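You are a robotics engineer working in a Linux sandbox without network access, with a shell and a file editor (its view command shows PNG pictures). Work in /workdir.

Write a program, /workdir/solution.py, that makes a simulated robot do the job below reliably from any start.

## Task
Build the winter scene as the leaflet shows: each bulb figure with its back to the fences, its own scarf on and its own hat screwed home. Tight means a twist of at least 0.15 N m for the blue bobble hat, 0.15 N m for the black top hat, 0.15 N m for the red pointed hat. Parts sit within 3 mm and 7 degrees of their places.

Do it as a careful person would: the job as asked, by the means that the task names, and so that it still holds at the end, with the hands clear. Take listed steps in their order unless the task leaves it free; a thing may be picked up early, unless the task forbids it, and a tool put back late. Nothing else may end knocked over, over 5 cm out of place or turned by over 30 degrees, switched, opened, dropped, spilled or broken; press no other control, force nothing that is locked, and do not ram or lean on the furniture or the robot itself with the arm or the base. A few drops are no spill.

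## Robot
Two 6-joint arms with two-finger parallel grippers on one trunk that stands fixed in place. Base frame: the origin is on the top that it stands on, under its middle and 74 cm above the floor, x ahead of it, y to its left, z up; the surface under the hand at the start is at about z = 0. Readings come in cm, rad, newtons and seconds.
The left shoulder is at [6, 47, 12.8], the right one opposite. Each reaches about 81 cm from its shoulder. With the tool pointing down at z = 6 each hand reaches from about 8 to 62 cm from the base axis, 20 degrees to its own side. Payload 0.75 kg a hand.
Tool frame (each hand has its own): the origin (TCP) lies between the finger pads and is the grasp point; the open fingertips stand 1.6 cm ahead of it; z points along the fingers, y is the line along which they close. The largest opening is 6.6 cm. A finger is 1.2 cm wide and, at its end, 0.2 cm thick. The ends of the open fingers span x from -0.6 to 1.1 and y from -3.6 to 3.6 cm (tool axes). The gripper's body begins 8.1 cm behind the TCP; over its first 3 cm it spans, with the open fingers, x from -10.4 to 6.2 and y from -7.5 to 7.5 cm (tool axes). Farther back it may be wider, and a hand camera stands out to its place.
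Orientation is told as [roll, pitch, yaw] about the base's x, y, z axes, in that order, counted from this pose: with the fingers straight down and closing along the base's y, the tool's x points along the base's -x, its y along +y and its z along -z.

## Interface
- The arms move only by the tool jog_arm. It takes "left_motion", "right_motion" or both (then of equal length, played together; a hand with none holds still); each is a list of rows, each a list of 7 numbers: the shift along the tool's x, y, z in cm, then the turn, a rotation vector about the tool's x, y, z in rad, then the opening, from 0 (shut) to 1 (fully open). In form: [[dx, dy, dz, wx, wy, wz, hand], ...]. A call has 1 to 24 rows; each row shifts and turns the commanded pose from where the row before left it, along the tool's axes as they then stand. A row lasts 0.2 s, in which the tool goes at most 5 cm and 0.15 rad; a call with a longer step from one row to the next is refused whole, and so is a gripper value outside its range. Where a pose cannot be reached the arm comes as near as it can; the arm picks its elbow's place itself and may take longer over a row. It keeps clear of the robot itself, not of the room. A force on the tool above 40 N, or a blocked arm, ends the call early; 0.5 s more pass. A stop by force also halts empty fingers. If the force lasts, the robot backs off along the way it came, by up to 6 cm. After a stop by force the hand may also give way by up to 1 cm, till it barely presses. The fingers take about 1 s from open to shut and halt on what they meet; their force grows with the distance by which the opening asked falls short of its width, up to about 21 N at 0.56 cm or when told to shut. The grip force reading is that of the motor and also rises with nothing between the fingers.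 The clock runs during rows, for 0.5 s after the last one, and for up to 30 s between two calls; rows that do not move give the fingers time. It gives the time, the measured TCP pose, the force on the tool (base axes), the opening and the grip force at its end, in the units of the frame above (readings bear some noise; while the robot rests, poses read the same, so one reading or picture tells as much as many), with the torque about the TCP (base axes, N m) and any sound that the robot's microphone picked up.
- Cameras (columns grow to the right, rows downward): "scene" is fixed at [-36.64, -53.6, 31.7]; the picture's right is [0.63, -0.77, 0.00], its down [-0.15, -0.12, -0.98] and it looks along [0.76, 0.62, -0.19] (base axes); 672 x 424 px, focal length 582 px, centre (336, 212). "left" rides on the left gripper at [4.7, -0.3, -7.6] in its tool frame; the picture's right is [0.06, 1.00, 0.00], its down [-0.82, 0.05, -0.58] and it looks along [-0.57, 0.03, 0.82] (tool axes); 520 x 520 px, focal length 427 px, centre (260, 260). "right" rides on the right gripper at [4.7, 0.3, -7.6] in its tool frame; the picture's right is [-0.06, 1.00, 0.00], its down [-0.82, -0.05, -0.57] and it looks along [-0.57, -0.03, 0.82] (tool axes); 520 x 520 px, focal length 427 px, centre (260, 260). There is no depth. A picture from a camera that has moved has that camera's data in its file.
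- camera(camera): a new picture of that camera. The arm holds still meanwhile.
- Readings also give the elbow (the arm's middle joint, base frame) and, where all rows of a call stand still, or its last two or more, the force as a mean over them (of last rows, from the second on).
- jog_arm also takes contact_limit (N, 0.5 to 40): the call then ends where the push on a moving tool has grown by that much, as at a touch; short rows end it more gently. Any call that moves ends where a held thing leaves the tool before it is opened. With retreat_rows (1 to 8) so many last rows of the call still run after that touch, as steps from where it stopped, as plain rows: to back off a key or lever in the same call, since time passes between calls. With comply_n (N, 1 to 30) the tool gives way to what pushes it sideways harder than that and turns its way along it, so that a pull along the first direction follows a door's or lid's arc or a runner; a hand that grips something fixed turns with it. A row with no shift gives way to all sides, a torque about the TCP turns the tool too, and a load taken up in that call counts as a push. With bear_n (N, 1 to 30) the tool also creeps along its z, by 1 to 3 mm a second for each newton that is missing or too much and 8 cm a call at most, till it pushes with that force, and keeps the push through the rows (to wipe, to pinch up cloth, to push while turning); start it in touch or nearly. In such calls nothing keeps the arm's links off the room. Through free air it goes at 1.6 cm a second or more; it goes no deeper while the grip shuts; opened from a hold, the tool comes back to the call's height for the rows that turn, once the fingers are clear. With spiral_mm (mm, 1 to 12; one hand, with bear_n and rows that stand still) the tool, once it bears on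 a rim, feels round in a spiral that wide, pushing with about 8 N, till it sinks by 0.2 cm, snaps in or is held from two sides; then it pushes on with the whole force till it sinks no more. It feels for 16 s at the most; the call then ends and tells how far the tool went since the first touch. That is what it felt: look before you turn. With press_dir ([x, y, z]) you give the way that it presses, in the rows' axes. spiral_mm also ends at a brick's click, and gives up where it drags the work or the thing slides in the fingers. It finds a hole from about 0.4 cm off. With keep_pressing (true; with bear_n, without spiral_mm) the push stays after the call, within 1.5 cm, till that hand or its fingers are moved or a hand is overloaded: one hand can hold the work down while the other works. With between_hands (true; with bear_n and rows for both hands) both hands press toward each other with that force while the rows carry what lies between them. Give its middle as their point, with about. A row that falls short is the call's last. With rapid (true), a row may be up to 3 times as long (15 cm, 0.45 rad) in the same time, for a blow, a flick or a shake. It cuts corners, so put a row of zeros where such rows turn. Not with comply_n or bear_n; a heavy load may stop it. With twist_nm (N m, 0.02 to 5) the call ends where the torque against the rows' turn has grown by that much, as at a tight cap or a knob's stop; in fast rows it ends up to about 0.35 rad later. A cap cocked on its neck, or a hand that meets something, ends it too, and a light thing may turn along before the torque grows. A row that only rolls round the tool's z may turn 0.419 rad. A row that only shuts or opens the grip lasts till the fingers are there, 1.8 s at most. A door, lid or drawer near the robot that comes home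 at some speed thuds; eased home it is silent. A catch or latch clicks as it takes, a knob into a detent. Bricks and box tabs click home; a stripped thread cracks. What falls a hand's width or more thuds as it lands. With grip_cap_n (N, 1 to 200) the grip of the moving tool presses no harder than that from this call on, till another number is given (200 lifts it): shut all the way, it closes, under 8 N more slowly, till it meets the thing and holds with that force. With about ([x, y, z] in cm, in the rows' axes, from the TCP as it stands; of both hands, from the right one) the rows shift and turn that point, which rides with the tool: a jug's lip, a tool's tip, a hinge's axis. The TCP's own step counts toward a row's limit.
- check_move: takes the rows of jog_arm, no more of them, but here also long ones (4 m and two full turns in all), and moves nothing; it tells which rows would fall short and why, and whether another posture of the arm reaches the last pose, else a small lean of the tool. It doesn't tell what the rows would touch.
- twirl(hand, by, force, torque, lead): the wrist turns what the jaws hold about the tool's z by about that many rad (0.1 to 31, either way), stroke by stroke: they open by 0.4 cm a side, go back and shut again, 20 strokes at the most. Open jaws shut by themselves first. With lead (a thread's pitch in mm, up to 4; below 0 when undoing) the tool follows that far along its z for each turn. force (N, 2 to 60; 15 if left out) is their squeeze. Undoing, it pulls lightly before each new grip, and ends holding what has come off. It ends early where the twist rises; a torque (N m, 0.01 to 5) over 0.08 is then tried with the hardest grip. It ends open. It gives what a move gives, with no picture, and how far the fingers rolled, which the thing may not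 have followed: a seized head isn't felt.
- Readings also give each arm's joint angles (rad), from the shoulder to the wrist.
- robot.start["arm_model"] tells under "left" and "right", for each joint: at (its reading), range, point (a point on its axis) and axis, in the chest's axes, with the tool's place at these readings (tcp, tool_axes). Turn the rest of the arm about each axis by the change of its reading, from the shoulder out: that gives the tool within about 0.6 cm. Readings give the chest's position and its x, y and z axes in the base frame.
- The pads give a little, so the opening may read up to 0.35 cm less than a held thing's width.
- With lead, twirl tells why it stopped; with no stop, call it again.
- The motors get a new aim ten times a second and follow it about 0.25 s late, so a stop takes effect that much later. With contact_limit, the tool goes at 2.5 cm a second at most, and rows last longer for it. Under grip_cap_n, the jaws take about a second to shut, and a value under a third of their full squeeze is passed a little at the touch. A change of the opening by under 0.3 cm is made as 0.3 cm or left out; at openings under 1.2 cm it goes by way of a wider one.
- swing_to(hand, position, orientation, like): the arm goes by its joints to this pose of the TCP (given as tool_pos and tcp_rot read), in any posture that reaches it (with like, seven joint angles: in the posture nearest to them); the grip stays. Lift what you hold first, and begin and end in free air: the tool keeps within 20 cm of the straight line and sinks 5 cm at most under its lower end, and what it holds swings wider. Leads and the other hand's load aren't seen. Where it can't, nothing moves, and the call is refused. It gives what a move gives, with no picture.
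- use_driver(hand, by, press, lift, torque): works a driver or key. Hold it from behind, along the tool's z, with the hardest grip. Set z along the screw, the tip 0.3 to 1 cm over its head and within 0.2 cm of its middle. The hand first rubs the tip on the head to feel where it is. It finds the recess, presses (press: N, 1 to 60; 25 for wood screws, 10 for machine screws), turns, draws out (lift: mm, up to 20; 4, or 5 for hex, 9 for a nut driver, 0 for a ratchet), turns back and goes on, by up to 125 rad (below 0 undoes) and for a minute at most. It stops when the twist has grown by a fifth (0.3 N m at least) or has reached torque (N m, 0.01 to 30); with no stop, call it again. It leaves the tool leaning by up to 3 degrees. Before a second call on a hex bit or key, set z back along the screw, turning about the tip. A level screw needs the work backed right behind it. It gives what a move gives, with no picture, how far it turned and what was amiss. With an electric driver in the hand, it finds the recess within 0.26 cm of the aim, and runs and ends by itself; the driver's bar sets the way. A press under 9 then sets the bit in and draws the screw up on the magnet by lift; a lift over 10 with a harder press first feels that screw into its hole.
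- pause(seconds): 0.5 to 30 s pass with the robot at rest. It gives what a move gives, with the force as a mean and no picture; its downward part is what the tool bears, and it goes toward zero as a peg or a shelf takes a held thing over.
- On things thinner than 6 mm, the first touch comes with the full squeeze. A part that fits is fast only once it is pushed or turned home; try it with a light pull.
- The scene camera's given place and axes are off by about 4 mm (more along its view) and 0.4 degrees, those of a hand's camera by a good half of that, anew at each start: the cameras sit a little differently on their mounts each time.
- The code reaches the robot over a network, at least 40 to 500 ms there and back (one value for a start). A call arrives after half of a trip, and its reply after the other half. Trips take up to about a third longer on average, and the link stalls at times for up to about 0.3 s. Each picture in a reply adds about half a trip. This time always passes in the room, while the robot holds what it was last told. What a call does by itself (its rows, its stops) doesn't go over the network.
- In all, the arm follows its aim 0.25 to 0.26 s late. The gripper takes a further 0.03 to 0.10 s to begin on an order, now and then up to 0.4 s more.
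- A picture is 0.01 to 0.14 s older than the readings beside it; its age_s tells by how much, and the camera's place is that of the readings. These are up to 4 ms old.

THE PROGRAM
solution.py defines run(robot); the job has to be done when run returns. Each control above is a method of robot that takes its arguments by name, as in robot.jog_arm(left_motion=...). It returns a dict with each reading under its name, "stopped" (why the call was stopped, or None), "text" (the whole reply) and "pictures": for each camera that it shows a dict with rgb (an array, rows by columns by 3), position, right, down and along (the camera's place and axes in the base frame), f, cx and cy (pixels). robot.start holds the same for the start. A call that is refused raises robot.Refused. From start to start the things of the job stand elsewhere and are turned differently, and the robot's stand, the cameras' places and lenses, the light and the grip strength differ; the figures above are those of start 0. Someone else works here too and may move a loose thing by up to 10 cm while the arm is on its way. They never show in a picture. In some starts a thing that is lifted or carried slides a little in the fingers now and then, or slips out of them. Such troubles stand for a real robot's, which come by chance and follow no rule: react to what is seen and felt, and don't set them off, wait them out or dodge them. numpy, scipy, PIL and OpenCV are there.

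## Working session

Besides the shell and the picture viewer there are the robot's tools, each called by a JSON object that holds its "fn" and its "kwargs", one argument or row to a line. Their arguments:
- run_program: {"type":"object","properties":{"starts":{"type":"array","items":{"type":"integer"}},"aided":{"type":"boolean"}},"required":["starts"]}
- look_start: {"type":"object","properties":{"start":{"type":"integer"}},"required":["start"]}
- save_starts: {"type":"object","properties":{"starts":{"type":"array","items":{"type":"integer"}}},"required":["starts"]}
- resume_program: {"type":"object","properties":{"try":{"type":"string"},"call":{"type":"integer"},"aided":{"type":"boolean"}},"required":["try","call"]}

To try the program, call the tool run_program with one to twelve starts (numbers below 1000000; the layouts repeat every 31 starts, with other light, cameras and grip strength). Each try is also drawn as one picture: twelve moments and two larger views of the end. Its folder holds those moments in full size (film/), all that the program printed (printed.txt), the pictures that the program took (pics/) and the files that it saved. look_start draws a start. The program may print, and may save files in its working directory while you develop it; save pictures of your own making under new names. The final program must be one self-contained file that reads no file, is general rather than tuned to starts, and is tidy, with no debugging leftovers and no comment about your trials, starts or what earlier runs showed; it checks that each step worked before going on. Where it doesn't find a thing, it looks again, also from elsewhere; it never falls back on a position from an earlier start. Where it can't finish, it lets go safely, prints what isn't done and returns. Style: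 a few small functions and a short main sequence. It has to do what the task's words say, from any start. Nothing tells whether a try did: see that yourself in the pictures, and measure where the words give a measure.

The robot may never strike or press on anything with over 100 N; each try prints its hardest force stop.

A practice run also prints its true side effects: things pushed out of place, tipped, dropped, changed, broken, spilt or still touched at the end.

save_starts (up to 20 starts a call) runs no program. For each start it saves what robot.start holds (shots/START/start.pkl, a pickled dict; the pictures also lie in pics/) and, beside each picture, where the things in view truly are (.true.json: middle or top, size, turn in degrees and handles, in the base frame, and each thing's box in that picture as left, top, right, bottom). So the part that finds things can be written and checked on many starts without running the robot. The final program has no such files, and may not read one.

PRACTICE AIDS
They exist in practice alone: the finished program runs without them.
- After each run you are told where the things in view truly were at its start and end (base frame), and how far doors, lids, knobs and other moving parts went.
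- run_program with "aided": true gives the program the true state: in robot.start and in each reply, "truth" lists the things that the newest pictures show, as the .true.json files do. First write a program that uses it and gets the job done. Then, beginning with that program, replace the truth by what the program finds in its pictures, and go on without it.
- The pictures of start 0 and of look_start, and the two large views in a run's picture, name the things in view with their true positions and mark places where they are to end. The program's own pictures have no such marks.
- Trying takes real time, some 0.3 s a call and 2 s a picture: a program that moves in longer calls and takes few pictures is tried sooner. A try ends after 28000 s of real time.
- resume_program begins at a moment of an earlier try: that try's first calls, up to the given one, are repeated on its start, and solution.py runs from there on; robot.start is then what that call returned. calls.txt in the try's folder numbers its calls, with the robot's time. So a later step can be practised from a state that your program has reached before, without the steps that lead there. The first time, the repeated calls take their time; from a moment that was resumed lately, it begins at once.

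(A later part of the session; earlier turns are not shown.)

```bash
cd /workdir; cat src/f_move.py src/g_find.py
```

```text
# ---------------------------------------------------------------- moving among things

LOOKING_AXES = [hand_axes(*angles) for angles in grid(np.arange(0, 360, 20), np.arange(-75, 76, 15), (-20, 0, 20)) * DEG]


def gap_between(moving, fixed, enough=5.0):
    """The least distance from the moving pieces to the fixed ones, up to what is enough."""
    for shape, T in moving:
        middle = carry(T, shape.middle)
        near = [(s, S) for s, S in fixed if length(carry(S, s.middle) - middle) < s.radius + shape.radius + enough]
        points = carry(T, shape.points) if near else None
        for other, S in near:
            local = (points - S[:3, 3]) @ S[:3, :3]
            local = local[(np.abs(local - other.middle) < other.half + max(enough, 0)).all(1)]
            enough = min(enough, other.distance(local).min(initial=enough))
    return enough


def lowest(pieces):
    """The height of the pieces' lowest point, leaving out the limbs."""
    return min(T[2, 3] + (shape.points @ T[2, :3]).min() for shape, T in pieces if shape is not LIMB)


def straight(chain, A, B, step=1.0):
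    """Joint angles along the straight way between two tool poses."""
    way = step_between(A, B)
    count = 1 + int(max(length(way[3:]) / step, length(way[:3]) / 0.1))
    return [chain.solve(nudged(A, way * (k + 1) / count)) for k in range(count)]


def joint_distance(a, b):
    """About the longest way that a point of the hand travels between two postures."""
    return length((a - b) * [50, 50, 40, 22, 22, 11])


def route(arm, goal, obstacles, margin, height=13.0):
    """Postures that lead to the goal by free air: clear of the obstacles and well above the table."""
    ends = [arm.q, goal]

    def room_at(q):
        pieces = arm.pieces(q)
        return np.array([gap_between(pieces, obstacles, margin), min(lowest(pieces[:3]), lowest(pieces) + height / 2)])

    rooms = [room_at(q) for q in ends]

    def free(q):
        """Near its ends the way may be about as tight and as low as they are."""
        near_ends = [room - 0.1 + np.array([0.05, 0.25]) * joint_distance(q, end) for room, end in zip(rooms, ends)]
        return (room_at(q) >= np.min([(margin, height), *near_ends], 0)).all()

    def open_way(a, b):
        shares = np.linspace(0, 1, 2 + int(joint_distance(a, b) / 2.5))[1:]
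        return all(free(a + (b - a) * s) for s in np.random.default_rng(0).permutation(shares))

    def stops_near(q):
        """The posture itself, then ever more raised and drawn back ones that can be reached from it."""
        yield q
        T, inward = arm.chain.tool(q), unit(arm.chain.shoulder - arm.chain.tool(q)[:3, 3]) * [1, 1, 0]
        for up, back, tip in ((6, 0, 0), (6, 0, 0.3), (6, 4, 0), (12, 5, 0), (12, 0, 0.5), (12, 12, 0), (20, 10, 0.4),
                              (2, 12, 0), (25, 20, 0.5)):
            stop = arm.chain.solve(pose(rot(tip * np.cross(UP, inward)) @ T[:3, :3], T[:3, 3] + up * UP + back * inward))
            stop = arm.chain.eased(q + wrap(stop - q))
            if open_way(q, stop):
                yield stop

    firsts, lasts = [], []
    for first, last in itertools.zip_longest(stops_near(ends[0]), stops_near(goal)):
        known = len(firsts), len(lasts)
        firsts += [] if first is None else [first]
        lasts += [] if last is None else [last]
        for (i, a), (j, b) in itertools.product(enumerate(firsts), enumerate(lasts)):
            if (i >= known[0] or j >= known[1]) and open_way(a, b):
                return [a] * (i > 0) + [b] * (j > 0) + [goal]
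    return None


def travel(scene, arm, goal):
    """Takes the arm to a posture by free air, slowly where that is narrow; returns whether it got there."""
    for margin, pace in ((2.5, 3.5), (1.5, 1.5)):
        stops = route(arm, goal, scene.obstacles(arm), margin)
        if stops:
            break
    else:
        return False
    arm.booked = []
    if not arm.follow([q for stop in stops for q in (stop, stop, stop)], pace):
        if scene.link.reply["stopped"]:
            raise Trouble(f"the {arm.side} arm was stopped on its way")
        return False
    arm.learn()
    return True


def park(scene, arm):
    """Draws the arm back to its own side; returns whether it got there."""
    homes = (pose(hand_axes(0, -20 * DEG), (32, side * arm.chain.shoulder[1], z)) for side, z in ((0.95, 30), (0.8, 36)))
    return any(travel(scene, arm, arm.chain.solve(home)) for home in homes)


def go_to(scene, arm, goal, later=()):
    """Takes the arm to a posture, and the other arm out of its way, also for the postures that come later."""
    mate = scene.other(arm)
    mate.booked = []
    in_the_way = not mate.load and min(gap_between(arm.pieces(q), mate.pieces(), 4) for q in (goal, *later)) < 4
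    if in_the_way or not travel(scene, arm, goal):
        if mate.load or not (park(scene, mate) and travel(scene, arm, goal)):
            raise Trouble(f"the {arm.side} arm finds no way")
    for _ in range(3):
        if joint_distance(arm.q, goal) > 0.6:
            arm.follow([goal], still=1)
            arm.learn()
    arm.booked = list(later)


def glide(arm, T, pace=1.0, **options):
    """Moves the tool in a straight line."""
    return arm.follow(straight(arm.chain, arm.tool, T, pace), 1.5 * pace, **options)


def ease_to(arm, T, legs=(0.4, 0.7, 1)):
    """Glides to a pose in legs that take up what the joints lag; returns False where something is in the way."""
    start = arm.tool
    for share in legs:
        goal = nudged(start, share * step_between(start, T))
        glide(arm, goal, 0.7, still=1)
        if length(step_between(arm.tool, goal)[3:]) > 1.1:
            return False
        arm.learn()
    return True


def edge_to(arm, T):
    """Takes up, by small steps of the aim, what the tool still lacks to a pose; above all, it is not to be too deep."""
    most = np.repeat((0.08, 1.0), 3)
    for _ in range(8):
        miss = step_between(arm.tool, T)
        if length(arm.lead) > 1.4 or (length(miss[:3]) < 2 * DEG and length(miss[3:]) < 0.35 and miss[5] > -0.2):
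            return
        arm.jog([np.clip(miss, -most, most)])


def viewpoints(arm, target, distance):
    """Postures, with the camera's place, that have the target just clear of the fingertips."""
    sight = carry(arm.lens, distance * unit(np.array([0, -0.22, 1.0])))
    tools = np.array([pose(R, target - R @ sight) for R in LOOKING_AXES])
    postures = arm.chain.solve(tools)
    within = (arm.chain.eased(postures) == postures).all(1)
    return zip(postures[within], (tools @ arm.lens)[within, :3, 3])


def look(scene, arm, points, distances=(30,), slope=60 * DEG, earlier=(), without=(), floor=13.0):
    """Takes a picture of the points from a clear place, looking down at about the slope and unlike the earlier views."""
    points = np.atleast_2d(points)
    target, obstacles, options, here = points.mean(0), scene.obstacles(arm), [], arm.q
    screens = scene.screens(arm, without)
    if arm.opening < OPENING:
        arm.set_opening(OPENING)
    for rank, distance in enumerate(distances):
        for q, eye in viewpoints(arm, target, distance):
            way = unit(eye - target)
            alike = sum(np.exp(-(length(way - unit(view.eye - target)) / 0.8) ** 2) for view in earlier)
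            cost = 2 * (np.arcsin(way[2]) - slope) ** 2 + 3 * alike + 0.15 * rank + joint_distance(q, here) / 300
            options.append((cost, q, eye))
    good = []
    for cost, q, eye in sorted(options, key=lambda option: option[0]):
        if len(good) > 3 and cost > good[3][0]:
            break
        if lowest(arm.pieces(q)) > floor and gap_between(arm.pieces(q), obstacles, 2.5) >= 2.5:
            covered = hidden(eye, points, screens).mean()
            good = sorted(good + [(cost + 3 * covered, q)] * int(covered < 0.8), key=lambda option: option[0])
    for _, q in good[:8]:
        if travel(scene, arm, q):
            return scene.picture(arm)
    return None


# ---------------------------------------------------------------- finding things

RANDOM = np.random.default_rng(1)


def likeness(shape, poses, views, count=100, edge=1.0):
    """For each pose, up to 1: how well the shape's paints fill its outline in the views, and end there.

    Each view comes with a mask of what counts in it.
    """
    points, paints = (column[:, :1 + (edge > 0), :count] for column in shape.looks)
    R, p = poses[:, :3, :3], poses[:, :3, 3]
    middles, total, seen = R @ shape.middle + p, np.zeros(len(poses)), np.zeros(len(poses))
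    for view, mask in views:
        k = np.flatnonzero(view.shows(middles) & (length(middles - view.eye) < 50 + shape.radius))
        side = (np.einsum("hi,hij->hj", view.eye - middles[k], R[k]) @ SIDES.T).argmax(1)
        cells = view.cells(points[side] @ R[k, None].swapaxes(2, 3) + p[k, None, None])
        counts = mask.take(cells)
        odds = view.odds.take(cells + paints[side] * mask.size) / np.float32(100)
        inside, beside = (odds[:, 0] * counts[:, 0]).mean(1), (np.maximum(odds[:, -1], 0) * counts[:, -1]).sum(1)
        share = counts[:, 0].mean(1)
        total[k] += np.maximum(inside - edge * share * (beside + 2) / (counts[:, -1].sum(1) + 4), -0.3)
        seen[k] += share
    return total / (seen + 1.2) - 0.3 * np.exp(-3 * seen)


def jostled(poses, shape, spread):
    """The poses, each tilted, turned and moved at random about the shape's middle."""
    steps = RANDOM.normal(size=(len(poses), 6)) * spread
    moved = poses.copy()
    moved[:, :3, :3] = Rotation.from_rotvec(steps[:, :3]).as_matrix() @ poses[:, :3, :3]
    moved[:, :3, 3] += steps[:, 3:] + (poses - moved)[:, :3, :3] @ shape.middle
    return moved


def climb(shape, poses, views, spread, tries, count):
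    """Each pose replaced by the likeliest of some near it; best first, with their likenesses."""
    around = np.array([poses] + [jostled(poses, shape, spread) for _ in range(tries)])
    scores = likeness(shape, around.reshape(-1, 4, 4), views, count).reshape(tries + 1, -1)
    order = np.argsort(-scores.max(0))
    return around[scores.argmax(0)[order], order], scores.max(0)[order]


def distinct(shape, poses, count, apart):
    """The first poses that differ from one another in place or in the way that they point."""
    marks = np.c_[poses[:, :3, :3] @ shape.middle + poses[:, :3, 3], 2 * apart * poses[:, :3, 2]]
    return poses[np.sort(np.unique(np.round(marks / apart), axis=0, return_index=True)[1])[:count]]


def scattered(shape, poses, count):
    """The first poses, of which only a small share may come from any one part of the table."""
    parts = np.round((poses[:, :2, :3] @ shape.middle + poses[:, :2, 3]) / 7) @ [1, 100]
    order = np.argsort(parts, kind="stable")
    rank = np.arange(len(order)) - np.searchsorted(parts[order], parts[order])
    return poses[np.sort(order[rank < 2 + count // 12])[:count]]


def search(shape, rests, views, spots, spread):
    """Likely poses of a shape, best first: each way to rest is tried at each spot."""
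    poses = np.repeat(rests, len(spots), 0)
    poses[:, :3, 3] += np.tile(spots, (len(rests), 1))
    scores = np.concatenate([likeness(shape, some, views, 10, 0) for some in np.array_split(poses, 1 + len(poses) // 9000)])
    poses = poses[np.argsort(-scores)[:60000]]
    for kept, tries, count, size in ((3000, 1, 20, 1), (500, 6, 30, 1), (150, 10, 50, 0.8), (50, 16, 100, 0.6),
                                     (20, 30, 100, 0.4), (14, 30, 100, 0.3), (12, 30, 100, 0.2)):
        poses = scattered(shape, distinct(shape, poses, None, 2 * spread[3] / size ** 0.5), kept)
        poses, _ = climb(shape, poses, views, size * spread, tries, count)
    return poses


def resting(shape, tilts, turns, rolls=(0,)):
    """Poses of the shape at these angles in degrees, with its middle over the origin and its lowest point at z = 0."""
    poses = []
    for turn, tilt, roll in grid(turns, tilts, rolls) * DEG:
        R = rot_z(turn) @ rot_x(tilt) @ rot_z(roll)
        poses.append(pose(R, [*-(R @ shape.middle)[:2], -(shape.points @ R[2]).min()]))
    return poses


def face_scores(shape, T, views, others):
    """For each of the FACINGS: how plainly the pictures show a figure's marks there, set off from what lies beside them."""
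    scores, apart = np.zeros(len(FACINGS)), wrap(FACINGS - FACINGS[:, None])
    for view, (belt, wide, change) in itertools.product(views, shape.marks):
        points = carry(T, belt.reshape(-1, 3))
        outward = unit(points - carry(T, (0, 0, 4.4 if belt[0, 1, 2] < 7 else 7.8)))
        weight = np.clip(3 * (unit(view.eye - points) * outward).sum(1) - 0.6, 0, 1) * view.shows(points)
        weight[weight > 0] *= ~hidden(view.eye, points[weight > 0], [(shape, T), *others, *view.robot], 0.1)
        tone = np.log(sample(view.image, view.pixels(points), 0) + 10) @ change / (change @ change)
        inner, outer = min(2 * wide, 0.25), 0.2
        windows = np.array([[np.abs(side * apart - wide + inner / 2 + 0.01) < inner / 2,
                             np.abs(side * apart - wide - outer / 2 - 0.02) < outer / 2] for side in (-1, 1)])
        seen, sums = (windows @ v.reshape(-1, 3).mean(1) / windows.sum(-1) for v in (weight, weight * tone))
        tones = np.where(seen > 0.2, sums / (seen + 1e-9), np.nan)
        steps = (np.minimum if wide < 0.3 else np.fmin)(*(tones[:, 0] - tones[:, 1]))
        scores += np.nan_to_num(seen.min(1).mean(0) * np.clip(steps, -0.1, 1))
    return scores


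def facing_from(scores):
    """The turn that brings a figure's front to its marks, and whether they show; if not, the likeliest quarter turn."""
    facing = FACINGS[scores.argmax()]
    if scores.max() - scores[np.abs(wrap(FACINGS - facing)) > 35 * DEG].max() > 0.4:
        return facing, True
    quarters = np.arange(4) * np.pi / 2
    return max(quarters, key=lambda turn: scores[np.abs(wrap(FACINGS - turn)) < 7 * DEG].max() + 0.3 * (turn == 0)), False


def resting_fit(shape, T, masked, others):
    """The fit of a thing that rests near this pose; one that is nearly upright is taken to be quite so, if that fits."""
    views = [view for view, _ in masked if view.shows(carry(T, shape.middle)[None])[0]]
    views = sorted(views, key=lambda view: length(view.eye - T[:3, 3]))[:5]
    if not views:
        return Fit(T, np.zeros((6, 6)), 0, 0)
    T = fit_outline(shape, T, views, doubt(0.2, 0.5), others, (8, 6, 4, 3, 2)).pose
    upright = pose(rot_z(heading(T)), carry(T, shape.middle)) @ shift(*-shape.middle)
    starts = [(upright, 1e-4)] * int(lean(T) < 5 * DEG) + [(T, 0.05)] * int(lean(T) > 2.5 * DEG)
    facing, face_seen = facing_from(face_scores(shape, starts[0][0], views, others))
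    fit = max((fit_outline(shape, S @ pose(rot_z(facing)), views, doubt(0.07, 0.2, tilt), others, (4, 3, 2, 2)) for S, tilt in starts),
              key=lambda fit: fit.support + 0.06 * (lean(fit.pose) < DEG))
    fit.face_seen = face_seen
    fit.likeness = likeness(shape, fit.pose[None], masked)[0]
    return fit


def best_fit(thing, poses, masked, others):
    """The best of the fits that start from these poses; one at a tilt that the thing seldom has counts for less."""
    def worth(fit):
        return fit.merit - 0.15 * (np.abs(lean(fit.pose) / DEG - np.array([0, *thing.tilts])).min() > 6)

    return max((resting_fit(thing.shape, T, masked, others) for T in poses), key=worth)


def find(thing, views, others, near=None, reach=15.0):
    """The fit of a thing at its likeliest pose on the table; the other pieces are known to be something else."""
    shape, step = thing.shape, 1.4 if near is None else 0.8
    spots = grid(np.arange(8, 70, step), np.arange(-54, 62, step), (0.2, 1.1))
    if near is not None:
        spots = spots[length(spots[:, :2] - near[:2]) < reach]
    rolls = thing.turns[:2 if shape.marks else 1]
    rests = resting(shape, (0,), thing.turns) + resting(shape, thing.tilts, range(0, 360, 30), rolls)
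    masks = [(shape, T) for shape, T in others if shape not in (PLAQUE, FIGURE_BOARD, HAT_BOARD, WALLS)]
    masked = [(view, view.unexplained(masks + view.robot)) for view in views]
    poses = search(shape, rests, masked, spots, np.array([0.08, 0.08, 0.15, 0.4, 0.4, 0.4]) * (step / 1.4) ** 0.5)
    return best_fit(thing, distinct(shape, poses, 6, 1.2), masked, others)


def poses_near(shape, guess, masked, turn, move):
    """The guess, and the likeliest poses that are about this far from it."""
    spread = np.array([turn, turn, turn / 2, move, move, move])
    poses = np.r_[[guess], jostled(np.array([guess] * 7), shape, spread)]
    for size in (0.7, 0.5, 0.35, 0.2):
        poses, _ = climb(shape, poses, masked, size * spread, 20, 100)
    return [guess, *distinct(shape, poses, 2, 1)]


def masks_for(thing, T, views, others):
    """The views, each with a mask that leaves out the robot and the things that stand in front of this one."""
    def in_front(view):
        far = length(view.eye - carry(T, thing.shape.middle))
        return [(shape, S) for shape, S in others if shape.radius < 10 and length((S - T)[:2, 3]) > 2
                and length(view.eye - carry(S, shape.middle)) < far]

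    return [(view, view.unexplained(in_front(view) + view.robot[1:3])) for view in views]


def find_near(thing, views, others):
    """The fit of a thing that rests about where it is thought to be."""
    masked = masks_for(thing, thing.pose, views, others)
    poses = poses_near(thing.shape, thing.pose, masked, 0.1, 0.5)
    if thing.shape is FENCE:
        poses += [T @ slip for T in poses[:2] for slip in (shift(x=-1.6), shift(x=1.6), pose(rot_x(np.pi), (0, 0, 7.4)))]
    return best_fit(thing, poses, masked, others)


class Ground:
    """The table from above, in cells of 1 cm: where it looks bare and where it looks like wood."""
    CORNER, SIZE = np.array([6, -58]), (78, 124)

    def __init__(self, views):
        self.bare, self.wood = self.looks(views, "table", 0), self.looks(views, "wood", 0.8)
        self.room = cv2.distanceTransform((cv2.blur(self.bare, (2, 2)) > 0.1).astype(np.uint8), cv2.DIST_L2, 0)

    def looks(self, views, paint, height):
        cells = grid(*map(np.arange, self.SIZE), (height,)) + [*self.CORNER, 0]
        total, count = np.zeros((2, len(cells)), np.float32)
        for view in views:
            k = np.flatnonzero(view.shows(cells) & (length(cells - view.eye) < 60))
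            k = k[~hidden(view.eye, cells[k], view.robot)]
            total[k] += view.paint(PAINT[paint], view.pixels(cells[k]))
            count[k] += 1
        return (total / np.maximum(count, 1)).reshape(self.SIZE)

    def find_patch(self, image, half, turns):
        """The pose of the rectangle that best covers a patch of the image, which is then wiped from it."""
        best = (-np.inf,)
        for turn in np.array(turns) * DEG:
            outside = (np.abs(grid(*[np.arange(-30, 31)] * 2) @ rot_z(turn)[:2, :2]) - half).max(1).reshape(61, 61)
            template = (np.clip(-2 * outside, -1, 1) * (outside < 3)).astype(np.float32)
            _, score, _, (j, i) = cv2.minMaxLoc(cv2.filter2D(image, -1, template, borderType=cv2.BORDER_CONSTANT))
            best = max(best, (score, turn, i, j))
        T = pose(rot_z(best[1]), (*(self.CORNER + best[2:]), 0))
        self.wipe(image, T, half)
        return T

    def wipe(self, image, T, half):
        corners = carry(T, grid((-1, 1), (-1, 1), (0,)) * [*half, 0])[:, :2] - self.CORNER
        cv2.fillConvexPoly(image, cv2.convexHull(np.round(corners[:, ::-1]).astype(np.int32)), 0)

    def furniture(self, views, scarves):
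        """The figure board, the hat board, on whose rails the scarves lie, and the leaflet and walls beyond them."""
        def fits(shape, T):
            near = sorted(views, key=lambda view: length(view.eye + 30 * view.pose[:3, 2] - T[:3, 3]))[:8]
            return [fit_outline(shape, T @ pose(rot_z(k * np.pi / 2)), near, doubt(0.05, 1, 0.001, 0.02), (), (9, 6, 4, 2))
                    for k in range(4)]

        wood, covered = np.maximum(self.wood, 0) - np.maximum(self.bare, 0), np.maximum(0.1 - self.bare, 0)
        hats, figures = sorted((self.find_patch(wood, (12, 13), range(0, 180, 2)) for _ in range(2)),
                               key=lambda T: length(T[:3, 3] - scarves))
        figures = max(fits(FIGURE_BOARD, figures), key=lambda fit: fit.support).pose
        hats = max(fits(HAT_BOARD, hats), key=lambda fit: fit.support - length(carry(fit.pose, (0, -6, 2)) - scarves) / 50).pose
        behind = np.abs(grid(*map(np.arange, self.SIZE)) + self.CORNER - (figures + hats)[:2, 3] / 2 - (26, 0)) < (13, 27)
        covered *= behind.all(1).reshape(self.SIZE)
        leaflet = self.find_patch(covered.clip(0, 0.2), LEAFLET.half[:2], range(60, 121, 3))
        return [(FIGURE_BOARD, figures), (HAT_BOARD, hats), (LEAFLET, leaflet), (WALLS, shift(*(figures + hats)[:3, 3] / 2))]

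    def free_spots(self, radius):
        """Points on bare table with this much room around them."""
        return np.c_[np.argwhere(self.room > radius) + self.CORNER, np.zeros((self.room > radius).sum())]
```

```bash
cd /workdir; cat src/h_job.py src/j_plan.py
```

```text
# ---------------------------------------------------------------- the job

ANY_TURN = tuple(range(0, 360, 15))
PAD = 0.8  # how far ahead of the TCP the fingers meet a thing
SURE = 0.75  # the merit of a fit that leaves no doubt
PITCH = 0.36 / (2 * np.pi)  # how far a hat goes down for each rad


@dataclass(frozen=True)
class Pinch:
    """A place where the fingers may take a thing."""
    point: tuple
    width: float
    firm: bool = True  # if not, it only serves to get the thing out of a corner
    pad: float = PAD
    roll: float = 0.0  # at 0 they close across the thing's axis, at a right angle along it

    def grip(self, azimuth=0.0, pitch=0.0):
        """The thing's pose in the tool's frame."""
        return inv(pose(rot_z(azimuth) @ rot_x(self.roll) @ hand_axes(0, pitch), self.point) @ shift(z=-self.pad))


@dataclass(eq=False)
class Thing:
    """A part of the scene. Its angles are in degrees."""
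    name: str
    shape: Shape
    base: "Thing" = None  # what it goes into or onto
    spot: tuple = (0, 0, 0)  # where it is put, in the base's frame
    fits: tuple = ANY_TURN  # the turns that it may have there
    depth: float = 1.1  # how far it goes down into or over its base
    thread: float = 0.0  # how much farther it is screwed
    tips: tuple = ((0, 0, 0.3),)  # the points that meet the base first
    pinches: tuple = ()  # best first
    stands: bool = True  # whether it can be stood on the table
    turns: tuple = (0,)  # turns that look different
    tilts: tuple = ()  # tilts at which it may lie about
    least_merit: float = 0.56  # of a fit that is believed
    pose: np.ndarray = None
    last_seen: np.ndarray = None
    face_seen: bool = False
    placed: bool = False
    caught: bool = False  # whether its thread may have taken, so that its base would be lifted with it
    bare: tuple = None  # a figure's own shape and pinches, while it counts as one thing with its scarf and hat
    turned: float = 0.0  # how far it has been screwed on, in rad
    tight: bool = False
    tries: int = 0
    troubles: int = 0

    @property
    def middle(self):
        return carry(self.pose, self.shape.middle)

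    @property
    def snug(self):
        """Whether it goes into a close hole, rather than loosely over a figure."""
        return self.base.shape is PLAQUE

    @property
    def sunk(self):
        return np.clip(self.turned * PITCH, 0, self.thread)

    @property
    def done(self):
        return self.placed and (self.tight or not self.thread)

    def alike(self, T):
        """The poses that are as good as this one."""
        return [T @ pose(rot_z(turn * DEG)) for turn in self.fits]

    def places(self):
        return self.alike(self.base.pose @ shift(*self.spot) @ shift(z=-self.sunk))

    def width_in(self, grip):
        pad = carry(inv(grip), PAD * UP)
        return min(self.pinches, key=lambda pinch: length(pinch.point - pad)).width

    def jaws_for(self, grip, T):
        """The opening that clears it at this pose; a hat on a figure gets more, to peel it off a pad that it clings to."""
        return min(self.width_in(grip) + (3.0 if self.thread and T[2, 3] > 9 else 1.8), OPENING)

    def nearest_place(self, T):
        return min(self.places(), key=lambda place: abs(heading(inv(place) @ T)))

    def in_place(self, T, play=0.0):
        """Whether it sits in its place when it has this pose, as nearly as pictures can tell; it may lean more by the play."""
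        if not self.base.placed:
            return False
        off = inv(self.nearest_place(T)) @ T
        aside, above = length(carry(off, self.shape.middle)[:2]), off[2, 3]
        upright = lean(off) < (2.8 if not self.stands else 5 if self.snug else 6) * DEG + play
        return bool(aside < (0.8 if self.thread else 0.5) + 2 * play and abs(above) < 0.45 and upright and abs(heading(off)) < 30 * DEG)

    def settle(self):
        """Notes that it sits in its place, which then tells its pose better than pictures do."""
        self.pose, self.placed = self.nearest_place(self.pose), True

    def lose(self):
        """Notes that it is no longer where it was."""
        self.last_seen = self.last_seen if self.pose is None else self.middle
        self.pose, self.placed, self.face_seen = None, False, False

    def adopt(self, fit):
        """Takes the fit's pose if it is likely enough; returns whether it is."""
        if fit.merit < self.least_merit:
            return False
        self.face_seen = fit.face_seen or self.face_seen and length(step_between(self.pose, fit.pose)[:3]) < 30 * DEG
        self.pose = fit.pose
        return True


def leaflet_steps(plaque):
    """The parts, step by step as the leaflet has them; the figures face the plaque's -y, away from the fences."""
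    cap, ball = Pinch((0, 0, 10.2), 2.5), Pinch((0, 0, 4.4), 6.0, False)
    figures = [Thing(name, shape, plaque, (*pocket, 0.7), (0,), pinches=(cap, ball), turns=(0, 180, 90, 270), tilts=(104,))
               for name, shape, pocket in zip(("penguin", "snowman", "elf"), (PENGUIN, SNOWMAN, ELF), PLAQUE.POCKETS)]
    rims = Pinch((0, 0, 0.75), 5.55), Pinch((0, 0, 1.05), 5.55)
    scarves = [Thing(f"{paint} scarf", scarf(paint), figure, (0, 0, 6.2), depth=5.3, pinches=rims)
               for paint, figure in zip(("yellow", "red", "purple"), figures)]
    crown, bobble = Pinch((0, 0, 1.75), 3.35), Pinch((0, 0, 5.6), 1.1, False, 1.25)
    kinds = (("bobble", BOBBLE_HAT, (crown,), 100), ("top", TOP_HAT, (crown,), 97), ("pointed", POINTED_HAT, (crown, bobble), 108))
    hats = [Thing(f"{name} hat", shape, figure, (0, 0, 10.08), depth=1.4, thread=0.72, pinches=pinches, tilts=(tilt,))
            for (name, shape, pinches, tilt), figure in zip(kinds, figures)]
    sides = (("left", -1), ("right", 1))
    rails = Pinch((0, 0, 5.15), 0.72), *(Pinch((x, 0, 4.95), 0.72) for x in (-1.4, 1.4, -3.1, 3.1))
    picket = (Pinch((0, 0, 4.0), 4.6, False, 1.35, roll * DEG) for roll in (90, -90))
    fence_pinches = (*rails, *picket)
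    fences = [Thing(f"{name} fence", FENCE, plaque, (4.7 * side, 5, 0.7), (0, 180), tips=((-3, 0, 0.3), (3, 0, 0.3)),
                    pinches=fence_pinches, stands=False, turns=ANY_TURN[:12], tilts=(90,), least_merit=0.45) for name, side in sides]
    tiers = Pinch((0, 0, 7.7), 2.25), Pinch((0, 0, 3.45), 3.85)
    trees = [Thing(f"{name} tree", TREE, plaque, (12.5 * side, 4, 0.7), pinches=tiers, stands=False, tilts=(75, 102))
             for name, side in sides]
    return [figures, scarves, hats, fences, trees]


class Scene:
    """What is known of the arms and of the things on the table."""

    def __init__(self, robot):
        self.link = Link(robot)
        self.arms = [Arm(self.link, side) for side in ("left", "right")]
        self.plaque = Thing("plaque", PLAQUE, fits=(0,), pinches=(Pinch((0, -5.62, 1.85), 2.7),), placed=True)
        self.steps = leaflet_steps(self.plaque)
        self.things = [thing for step in self.steps for thing in step]
        self.furniture, self.ground = [(UNSEEN, np.eye(4))], None

    def other(self, arm):
        return self.arms[arm is self.arms[0]]

    def riders(self, base):
        return [thing for thing in self.things if thing.base is base and thing.placed]

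    def covered(self, thing):
        """Whether a scarf or a hat has been put on over it."""
        later = self.things[self.things.index(thing) + 1:]
        return any(t.base in (thing, thing.base) and not t.snug and (t.placed or t.caught) for t in later)

    def move_base(self, base, T):
        """Notes a thing's new pose; what sits on it has gone along."""
        for rider in self.riders(base):
            self.move_base(rider, T @ inv(base.pose) @ rider.pose)
        base.pose = T

    def join(self, hat, T):
        """Notes that a hat has taken its figure out of the pocket, to this pose; the figure is now one thing with what it wears."""
        figure, z, crown = hat.base, hat.spot[2] - hat.sunk, hat.pinches[0]
        for thing in self.things:
            if figure in (thing, thing.base):
                thing.lose()
        hat.caught, figure.bare, figure.pose = True, (figure.shape, figure.pinches), T
        figure.shape, figure.pinches = figure.shape.topped(hat.shape, z), (Pinch(crown.point + z * UP, crown.width),)

    def part(self, figure):
        """Notes that such a figure is back in its pocket, where its scarf and hat are things of their own again."""
        (figure.shape, figure.pinches), figure.bare = figure.bare, None
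        for thing in self.things:
            if thing.base is figure:
                thing.pose = thing.places()[0]

    def pieces(self, without=()):
        """The shapes and poses of what stands on the table."""
        left_out = [*without, *(arm.load for arm in self.arms)]
        return self.furniture + [(t.shape, t.pose) for t in (self.plaque, *self.things) if t.pose is not None and t not in left_out]

    def around(self, thing):
        """What a hand has to keep clear of while it handles the thing."""
        return [(TRUNK, np.eye(4))] + self.pieces([thing])

    def obstacles(self, arm):
        mate = self.other(arm)
        return self.around(None) + [piece for q in (mate.q, *mate.booked) for piece in mate.pieces(q)]

    def screens(self, arm, without=()):
        """What may hide things from this arm's camera."""
        mate = self.other(arm)
        return [p for p in self.pieces(without) if p[0] is not UNSEEN] + mate.pieces()[:5 if mate.load in without else None]

    def picture(self, arm):
        view = arm.picture()
        view.robot = self.other(arm).pieces()[:5] + arm.pieces()[3:5] + [a.foot for a in self.arms]
        view.tools = {a: a.tool for a in self.arms}
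        return view


# ---------------------------------------------------------------- planning

MEETINGS = np.array([pose(R, (x, 0, 29)) for x in (27, 35) for R in Rotation.random(900, random_state=0).as_matrix()])
SPARE = 1.3  # a move that costs this much less than the limit is a safe one


@dataclass
class Move:
    """One hand takes a thing and brings it somewhere."""
    arm: Arm
    grip: np.ndarray  # the thing's pose in the tool's frame
    start: np.ndarray = None
    end: np.ndarray = None
    last: bool = False


def grips_of(thing, firm):
    """The grips in which the shut fingers touch the thing only where they pinch it, and a cost for each."""
    grips, costs = [], []
    pinches = [pinch for pinch in thing.pinches if pinch.firm == firm]
    for (rank, pinch), pitch in itertools.product(enumerate(pinches), np.arange(-140, 141, 10) * DEG):
        fingers = hand_pieces(inv(pinch.grip(0, pitch)), pinch.width + 0.4)
        if gap_between(fingers, [(thing.shape, np.eye(4))], 1) > 0:
            for turn in ANY_TURN if thing.shape.marks else (0,):
                grips.append(pinch.grip(turn * DEG, pitch))
                costs.append(abs(pitch) + 0.3 * rank)
    return np.array(grips), np.array(costs)


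def rise_for(thing):
    """How far above its place a thing is held before it goes in."""
    return thing.depth + (1.8 if thing.snug else 1.0)


def lift_for(thing):
    """How far a thing is lifted straight up from where it rests: from a figure, till it is clear of it."""
    return max(2.6, rise_for(thing) if thing.pose[2, 3] > 5 else 0)


class Holds:
    """The ways for an arm to hold a thing, in each of some grips, at any of some poses.

    For each it has three postures: at the pose, risen above it, and with the fingers drawn off.
    """

    def __init__(self, arm, thing, poses, grips, rise, obstacles, ease=1.0):
        self.arm, self.thing, self.poses, self.grips, self.obstacles, self.ease = arm, thing, poses, grips, obstacles, ease
        T = np.array(poses)[:, None] @ np.linalg.inv(grips)
        spans = [carry(grip, thing.shape.points) for grip in grips]
        back = np.array([shift(z=span[np.abs(span[:, 0]) < 2, 2].min(initial=0) - 2.4) for span in spans])
        leaning = arm.chain.solve(np.array([T @ back @ pose(rot_y(lean)) for lean in (0, 0.2, -0.2)]))
        first_easy = np.minimum(arm.chain.slack(leaning), 0.1).argmax(0)
        off = np.take_along_axis(leaning, first_easy[None, ..., None], 0)[0]
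        self.postures = np.stack([arm.chain.solve(T), arm.chain.solve(shift(z=rise) @ T), off], -2)
        slack = arm.chain.slack(self.postures).min(-1)
        bend = self.postures[..., 2].min(-1) - arm.chain.crook
        strains = (0.6 * np.arccos(np.clip(-T[..., 2, 2], -1, 1)) ** 2 + 4 * np.maximum(0.4 - slack, 0) ** 2
                   + 12 * np.maximum(0.65 - bend, 0) ** 2 + 50 * ease * np.maximum(0.53 - bend, 0) ** 2)
        easy = (slack > 0.025 + 0.035 * ease) & (np.ptp(self.postures, axis=-2).max(-1) < 0.9)
        self.strains, self.known = np.where(easy, strains, np.inf), {}

    def crowding(self, p, g, also=()):
        """A cost for how near the open hand comes to other things; infinite if it would touch."""
        at, _, off = self.postures[p, g]
        cost, obstacles = 0, [*self.obstacles, *also]
        for q in (at, (at + off) / 2, off):
            hand, *fingers, upper, fore = self.arm.pieces(q, self.thing.jaws_for(self.grips[g], self.poses[p]))[:5]
            tips = gap_between(fingers, obstacles, min(1.2, lowest(fingers) + 0.1))
            body = gap_between([hand, upper, fore], obstacles, min(lowest([hand]), gap_between([hand], [self.arm.foot], 3.7) - 0.7))
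            if tips < 0.25 * self.ease - 0.1 or body < 0.5 * self.ease + 0.15:
                return np.inf
            cost = max(cost, (1.2 - tips) ** 2 + 0.2 * (3 - body) ** 2)
        return cost

    def best(self, g=0):
        """For a grip: the least cost, and the index of the pose that has it."""
        if g not in self.known:
            self.known[g] = (np.inf, 0)
            for p in np.argsort(self.strains[:, g]):
                if not self.strains[p, g] < self.known[g][0] - 0.05:
                    break
                self.known[g] = min(self.known[g], (self.strains[p, g] + self.crowding(p, g), p))
        return self.known[g]

    def pose_for(self, g):
        return self.poses[self.best(g)[1]]


def postures_for(arm, thing, T, grip, rise=0.0):
    """The arm's postures that hold the thing at a pose, risen above it, and with the fingers drawn off."""
    return Holds(arm, thing, [T], [grip], rise, []).postures[0, 0]


def upright_at(spot):
    return [pose(rot_z(turn * DEG), (*spot[:2], 0)) for turn in ANY_TURN]


def rests(scene, thing, lying, count=12):
    """Ways to set the thing down on bare table within easy reach of one arm or both, each a list of poses."""
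    radius = 1 + (thing.shape.radius if lying else length(thing.shape.half[:2]))
    free = scene.ground.free_spots(radius)
    free = free[np.min([shape.distance(carry(inv(T), free + UP)) for shape, T in scene.around(thing)], 0) > radius]
    far = np.array([np.abs(length((free - arm.chain.shoulder)[:, :2]) - 42) for arm in scene.arms])
    costs = np.array([far.min(0) + 0.15 * length(free - thing.middle), far.max(0)]) + np.maximum(18 - free[:, 0], 0)
    for k in range(count if len(free) else 0):
        spot = free[costs[k % 2].argmin()]
        costs += 100 * (length(free - spot) < 6)
        for way in range(0, 360, 60) if lying and thing.tilts else ():
            yield [shift(*spot) @ T for T in resting(thing.shape, thing.tilts[-1:], (way,), (90, 270))]
        if not lying:
            yield upright_at(spot)


class Planner:
    """Finds ways to bring a thing to its place, where needed by way of the table or from hand to hand."""

    def __init__(self, scene, thing, ease, firm=True):
        self.scene, self.thing, self.ease, self.obstacles = scene, thing, ease, scene.around(thing)
        self.grips, self.costs = grips_of(thing, firm)
        variety = 0.4 * max(thing.troubles - 1, 0)  # after repeated trouble, other grips get a chance
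        self.costs += np.random.default_rng(thing.troubles).normal(0, variety, len(self.costs))
        self.lying, start = lean(thing.pose) > 45 * DEG, thing.pose
        if self.lying and thing.shape is not FENCE:  # a round thing's roll is counted from the top
            start = start @ pose(rot_z(np.arctan2(start[2, 1], start[2, 0])))
        self.takes, self.puts = self.holds(thing.alike(start), lift_for(thing)), self.holds(thing.places(), rise_for(thing))

    def holds(self, poses, rise=2.6):
        return [Holds(arm, self.thing, poses, self.grips, rise, self.obstacles, self.ease) for arm in self.scene.arms]

    def move(self, takes, puts, limit):
        """The cheapest move of one hand that costs less than the limit, or None."""
        best = None
        for take, put in zip(takes, puts):
            least = self.costs + take.strains.min(0) + put.strains.min(0)
            for g in np.argsort(least):
                if not least[g] < limit - 0.1:
                    break
                cost = self.costs[g] + take.best(g)[0]
                if cost < limit and cost + put.best(g)[0] < limit:
                    limit = cost + put.best(g)[0]
                    best = Move(take.arm, self.grips[g], take.pose_for(g), put.pose_for(g), puts is self.puts)
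        return best

    def direct(self, limit):
        face_unknown = self.thing.shape.marks and self.lying
        move = None if face_unknown else self.move(self.takes, self.puts, limit)
        return move and [move]

    def goes_on(self, rest, limit):
        """Whether the thing can be taken from this pose to its place or, if it lies, at least be stood up."""
        takes = self.holds(self.thing.alike(rest))
        if lean(rest) > 45 * DEG and self.thing.stands and self.move(takes, self.holds(upright_at(rest[:2, 3])), limit):
            return True
        return bool(self.move(takes, self.puts, limit))

    def by_table(self, limit, lying=False, onward=None):
        """A move that sets the thing down where it can be taken anew, in the grips of this planner or of the onward one."""
        for ends in rests(self.scene, self.thing, lying) if (self.lying if lying else self.thing.stands) else ():
            move = self.move(self.takes, self.holds(ends), limit)
            if move and (onward or self).goes_on(move.end, limit - SPARE * lying):
                return [move]
        return None

    def meeting(self, giver, first, second):
        """A pose in the air at which the thing can go from this arm's grip to the other's, as each of them has it."""
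        thing, taker = self.thing, self.scene.other(giver)
        for grip in thing.alike(second)[::1 + len(thing.fits) // 10]:
            if gap_between(*(hand_pieces(inv(g), thing.jaws_for(g, MEETINGS[0])) for g in (first, grip)), 0.9) < 0.9:
                continue
            give, take = (Holds(arm, thing, MEETINGS, [g], 0, self.obstacles) for arm, g in ((giver, first), (taker, grip)))
            strains = (give.strains + take.strains)[:, 0]
            for p in np.argsort(strains)[:6]:
                if strains[p] + sum(a.crowding(p, 0, b.arm.pieces(b.postures[p, 0, 0], 2)[:5])
                                    for a, b in ((give, take), (take, give))) < 6:
                    return MEETINGS[p], MEETINGS[p] @ inv(grip) @ second
        return None

    def ends(self, all_holds):
        """Each way to take the thing or to put it in, as a move that stays where it is, with its cost."""
        last = all_holds is self.puts
        for holds, (g, grip) in itertools.product(all_holds, enumerate(self.grips)):
            yield holds.best(g)[0] + last * self.costs[g], Move(holds.arm, grip, holds.pose_for(g), holds.pose_for(g), last)

    def linked(self, moves):
        """Lets each of the moves end where the next one can take over; returns whether that is possible."""
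        for give, take in itertools.pairwise(moves):
            meeting = self.meeting(give.arm, give.grip, take.grip)
            if not meeting:
                return False
            give.end, take.start = meeting
        return True

    def by_hand(self, limit, onward=None):
        """Moves between which the thing goes to the other hand and, if need be, back; the later ones in the onward grips."""
        onward = onward or self
        pairs = () if self.thing.stands else itertools.product(self.ends(self.takes), onward.ends(onward.puts))
        options = sorted(((a + b, first, last) for (a, first), (b, last) in pairs if a + b < limit), key=lambda option: option[0])
        across = [[first, last] for _, first, last in options if first.arm is not last.arm]
        there_and_back = ([first, Move(self.scene.other(first.arm), grip), last]
                          for _, first, last in options if first.arm is last.arm for grip in onward.grips[np.argsort(onward.costs)])
        return next(filter(self.linked, [*across, *itertools.islice(there_and_back, 1500)]), None)


def plan_moves(scene, thing):
    """The next moves on the thing's way to its place: easy ones if there are any, unless they have long led nowhere."""
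    for ease, limit in ((1, 5), (0.2, 7.5))[thing.tries > 5:]:
        planner = Planner(scene, thing, ease)
        moves = (planner.direct(limit - SPARE) or planner.by_table(limit - SPARE) or planner.direct(limit) or planner.by_table(limit)
                 or planner.by_hand(limit + 2) or planner.by_table(limit, lying=True))
        if not (moves or thing.pinches[-1].firm):
            makeshift = Planner(scene, thing, ease, False)
            moves = (makeshift.by_table(limit, False, planner) or makeshift.by_hand(limit + 2, planner)
                     or makeshift.by_table(limit, True, planner))
        if moves:
            return moves
    raise Trouble(f"there is no way to bring the {thing.name} to its place")


def plaque_slack(scene, T):
    """With the plaque at this pose: how easily the hats and fences are reached from straight above."""
    spots = [carry(T, (*pocket, 13.3)) for pocket in PLAQUE.POCKETS] + [carry(T, (x, 5, z)) for x in (-4.7, 4.7) for z in (7, 10)]
    slacks = []
    for arm in scene.arms:
        tools = [pose(hand_axes(np.arctan2(*(spot - arm.chain.shoulder)[1::-1])), spot) for spot in spots]
        slacks.append(arm.chain.slack(arm.chain.solve(np.array(tools))))
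    return np.max(slacks, 0).min()


def better_plaque_pose(scene):
    """A free pose near the plaque's own at which the arms reach it well, or None if it lies well enough."""
    def cost(T):
        step = step_between(scene.plaque.pose, T)
        return 0.004 * length(step[3:]) + 0.06 * length(step[:3]) - min(plaque_slack(scene, T), 0.12)

    if plaque_slack(scene, scene.plaque.pose) > 0.085:
        return None
    others = scene.around(scene.plaque)
    steps = [(x, y, turn) for x, y, turn in grid(np.arange(-4, 4.1, 0.5), np.arange(-4, 4.1, 0.5), (-18, -9, 0, 9, 18))
             if np.hypot(x, y) < 4.05]
    for T in sorted((scene.plaque.pose @ pose(rot_z(turn * DEG), (x, y, 0)) for x, y, turn in steps), key=cost):
        if cost(T) > cost(scene.plaque.pose) - 0.01:
            break
        way = step_between(scene.plaque.pose, T)
        gaps = [gap_between([(PLAQUE, nudged(scene.plaque.pose, share * way))], others, 1) for share in (0, 0.5, 1)]
        if min(gaps[1:]) >= min(gaps[0], 0.9):
            return T
    return None
```

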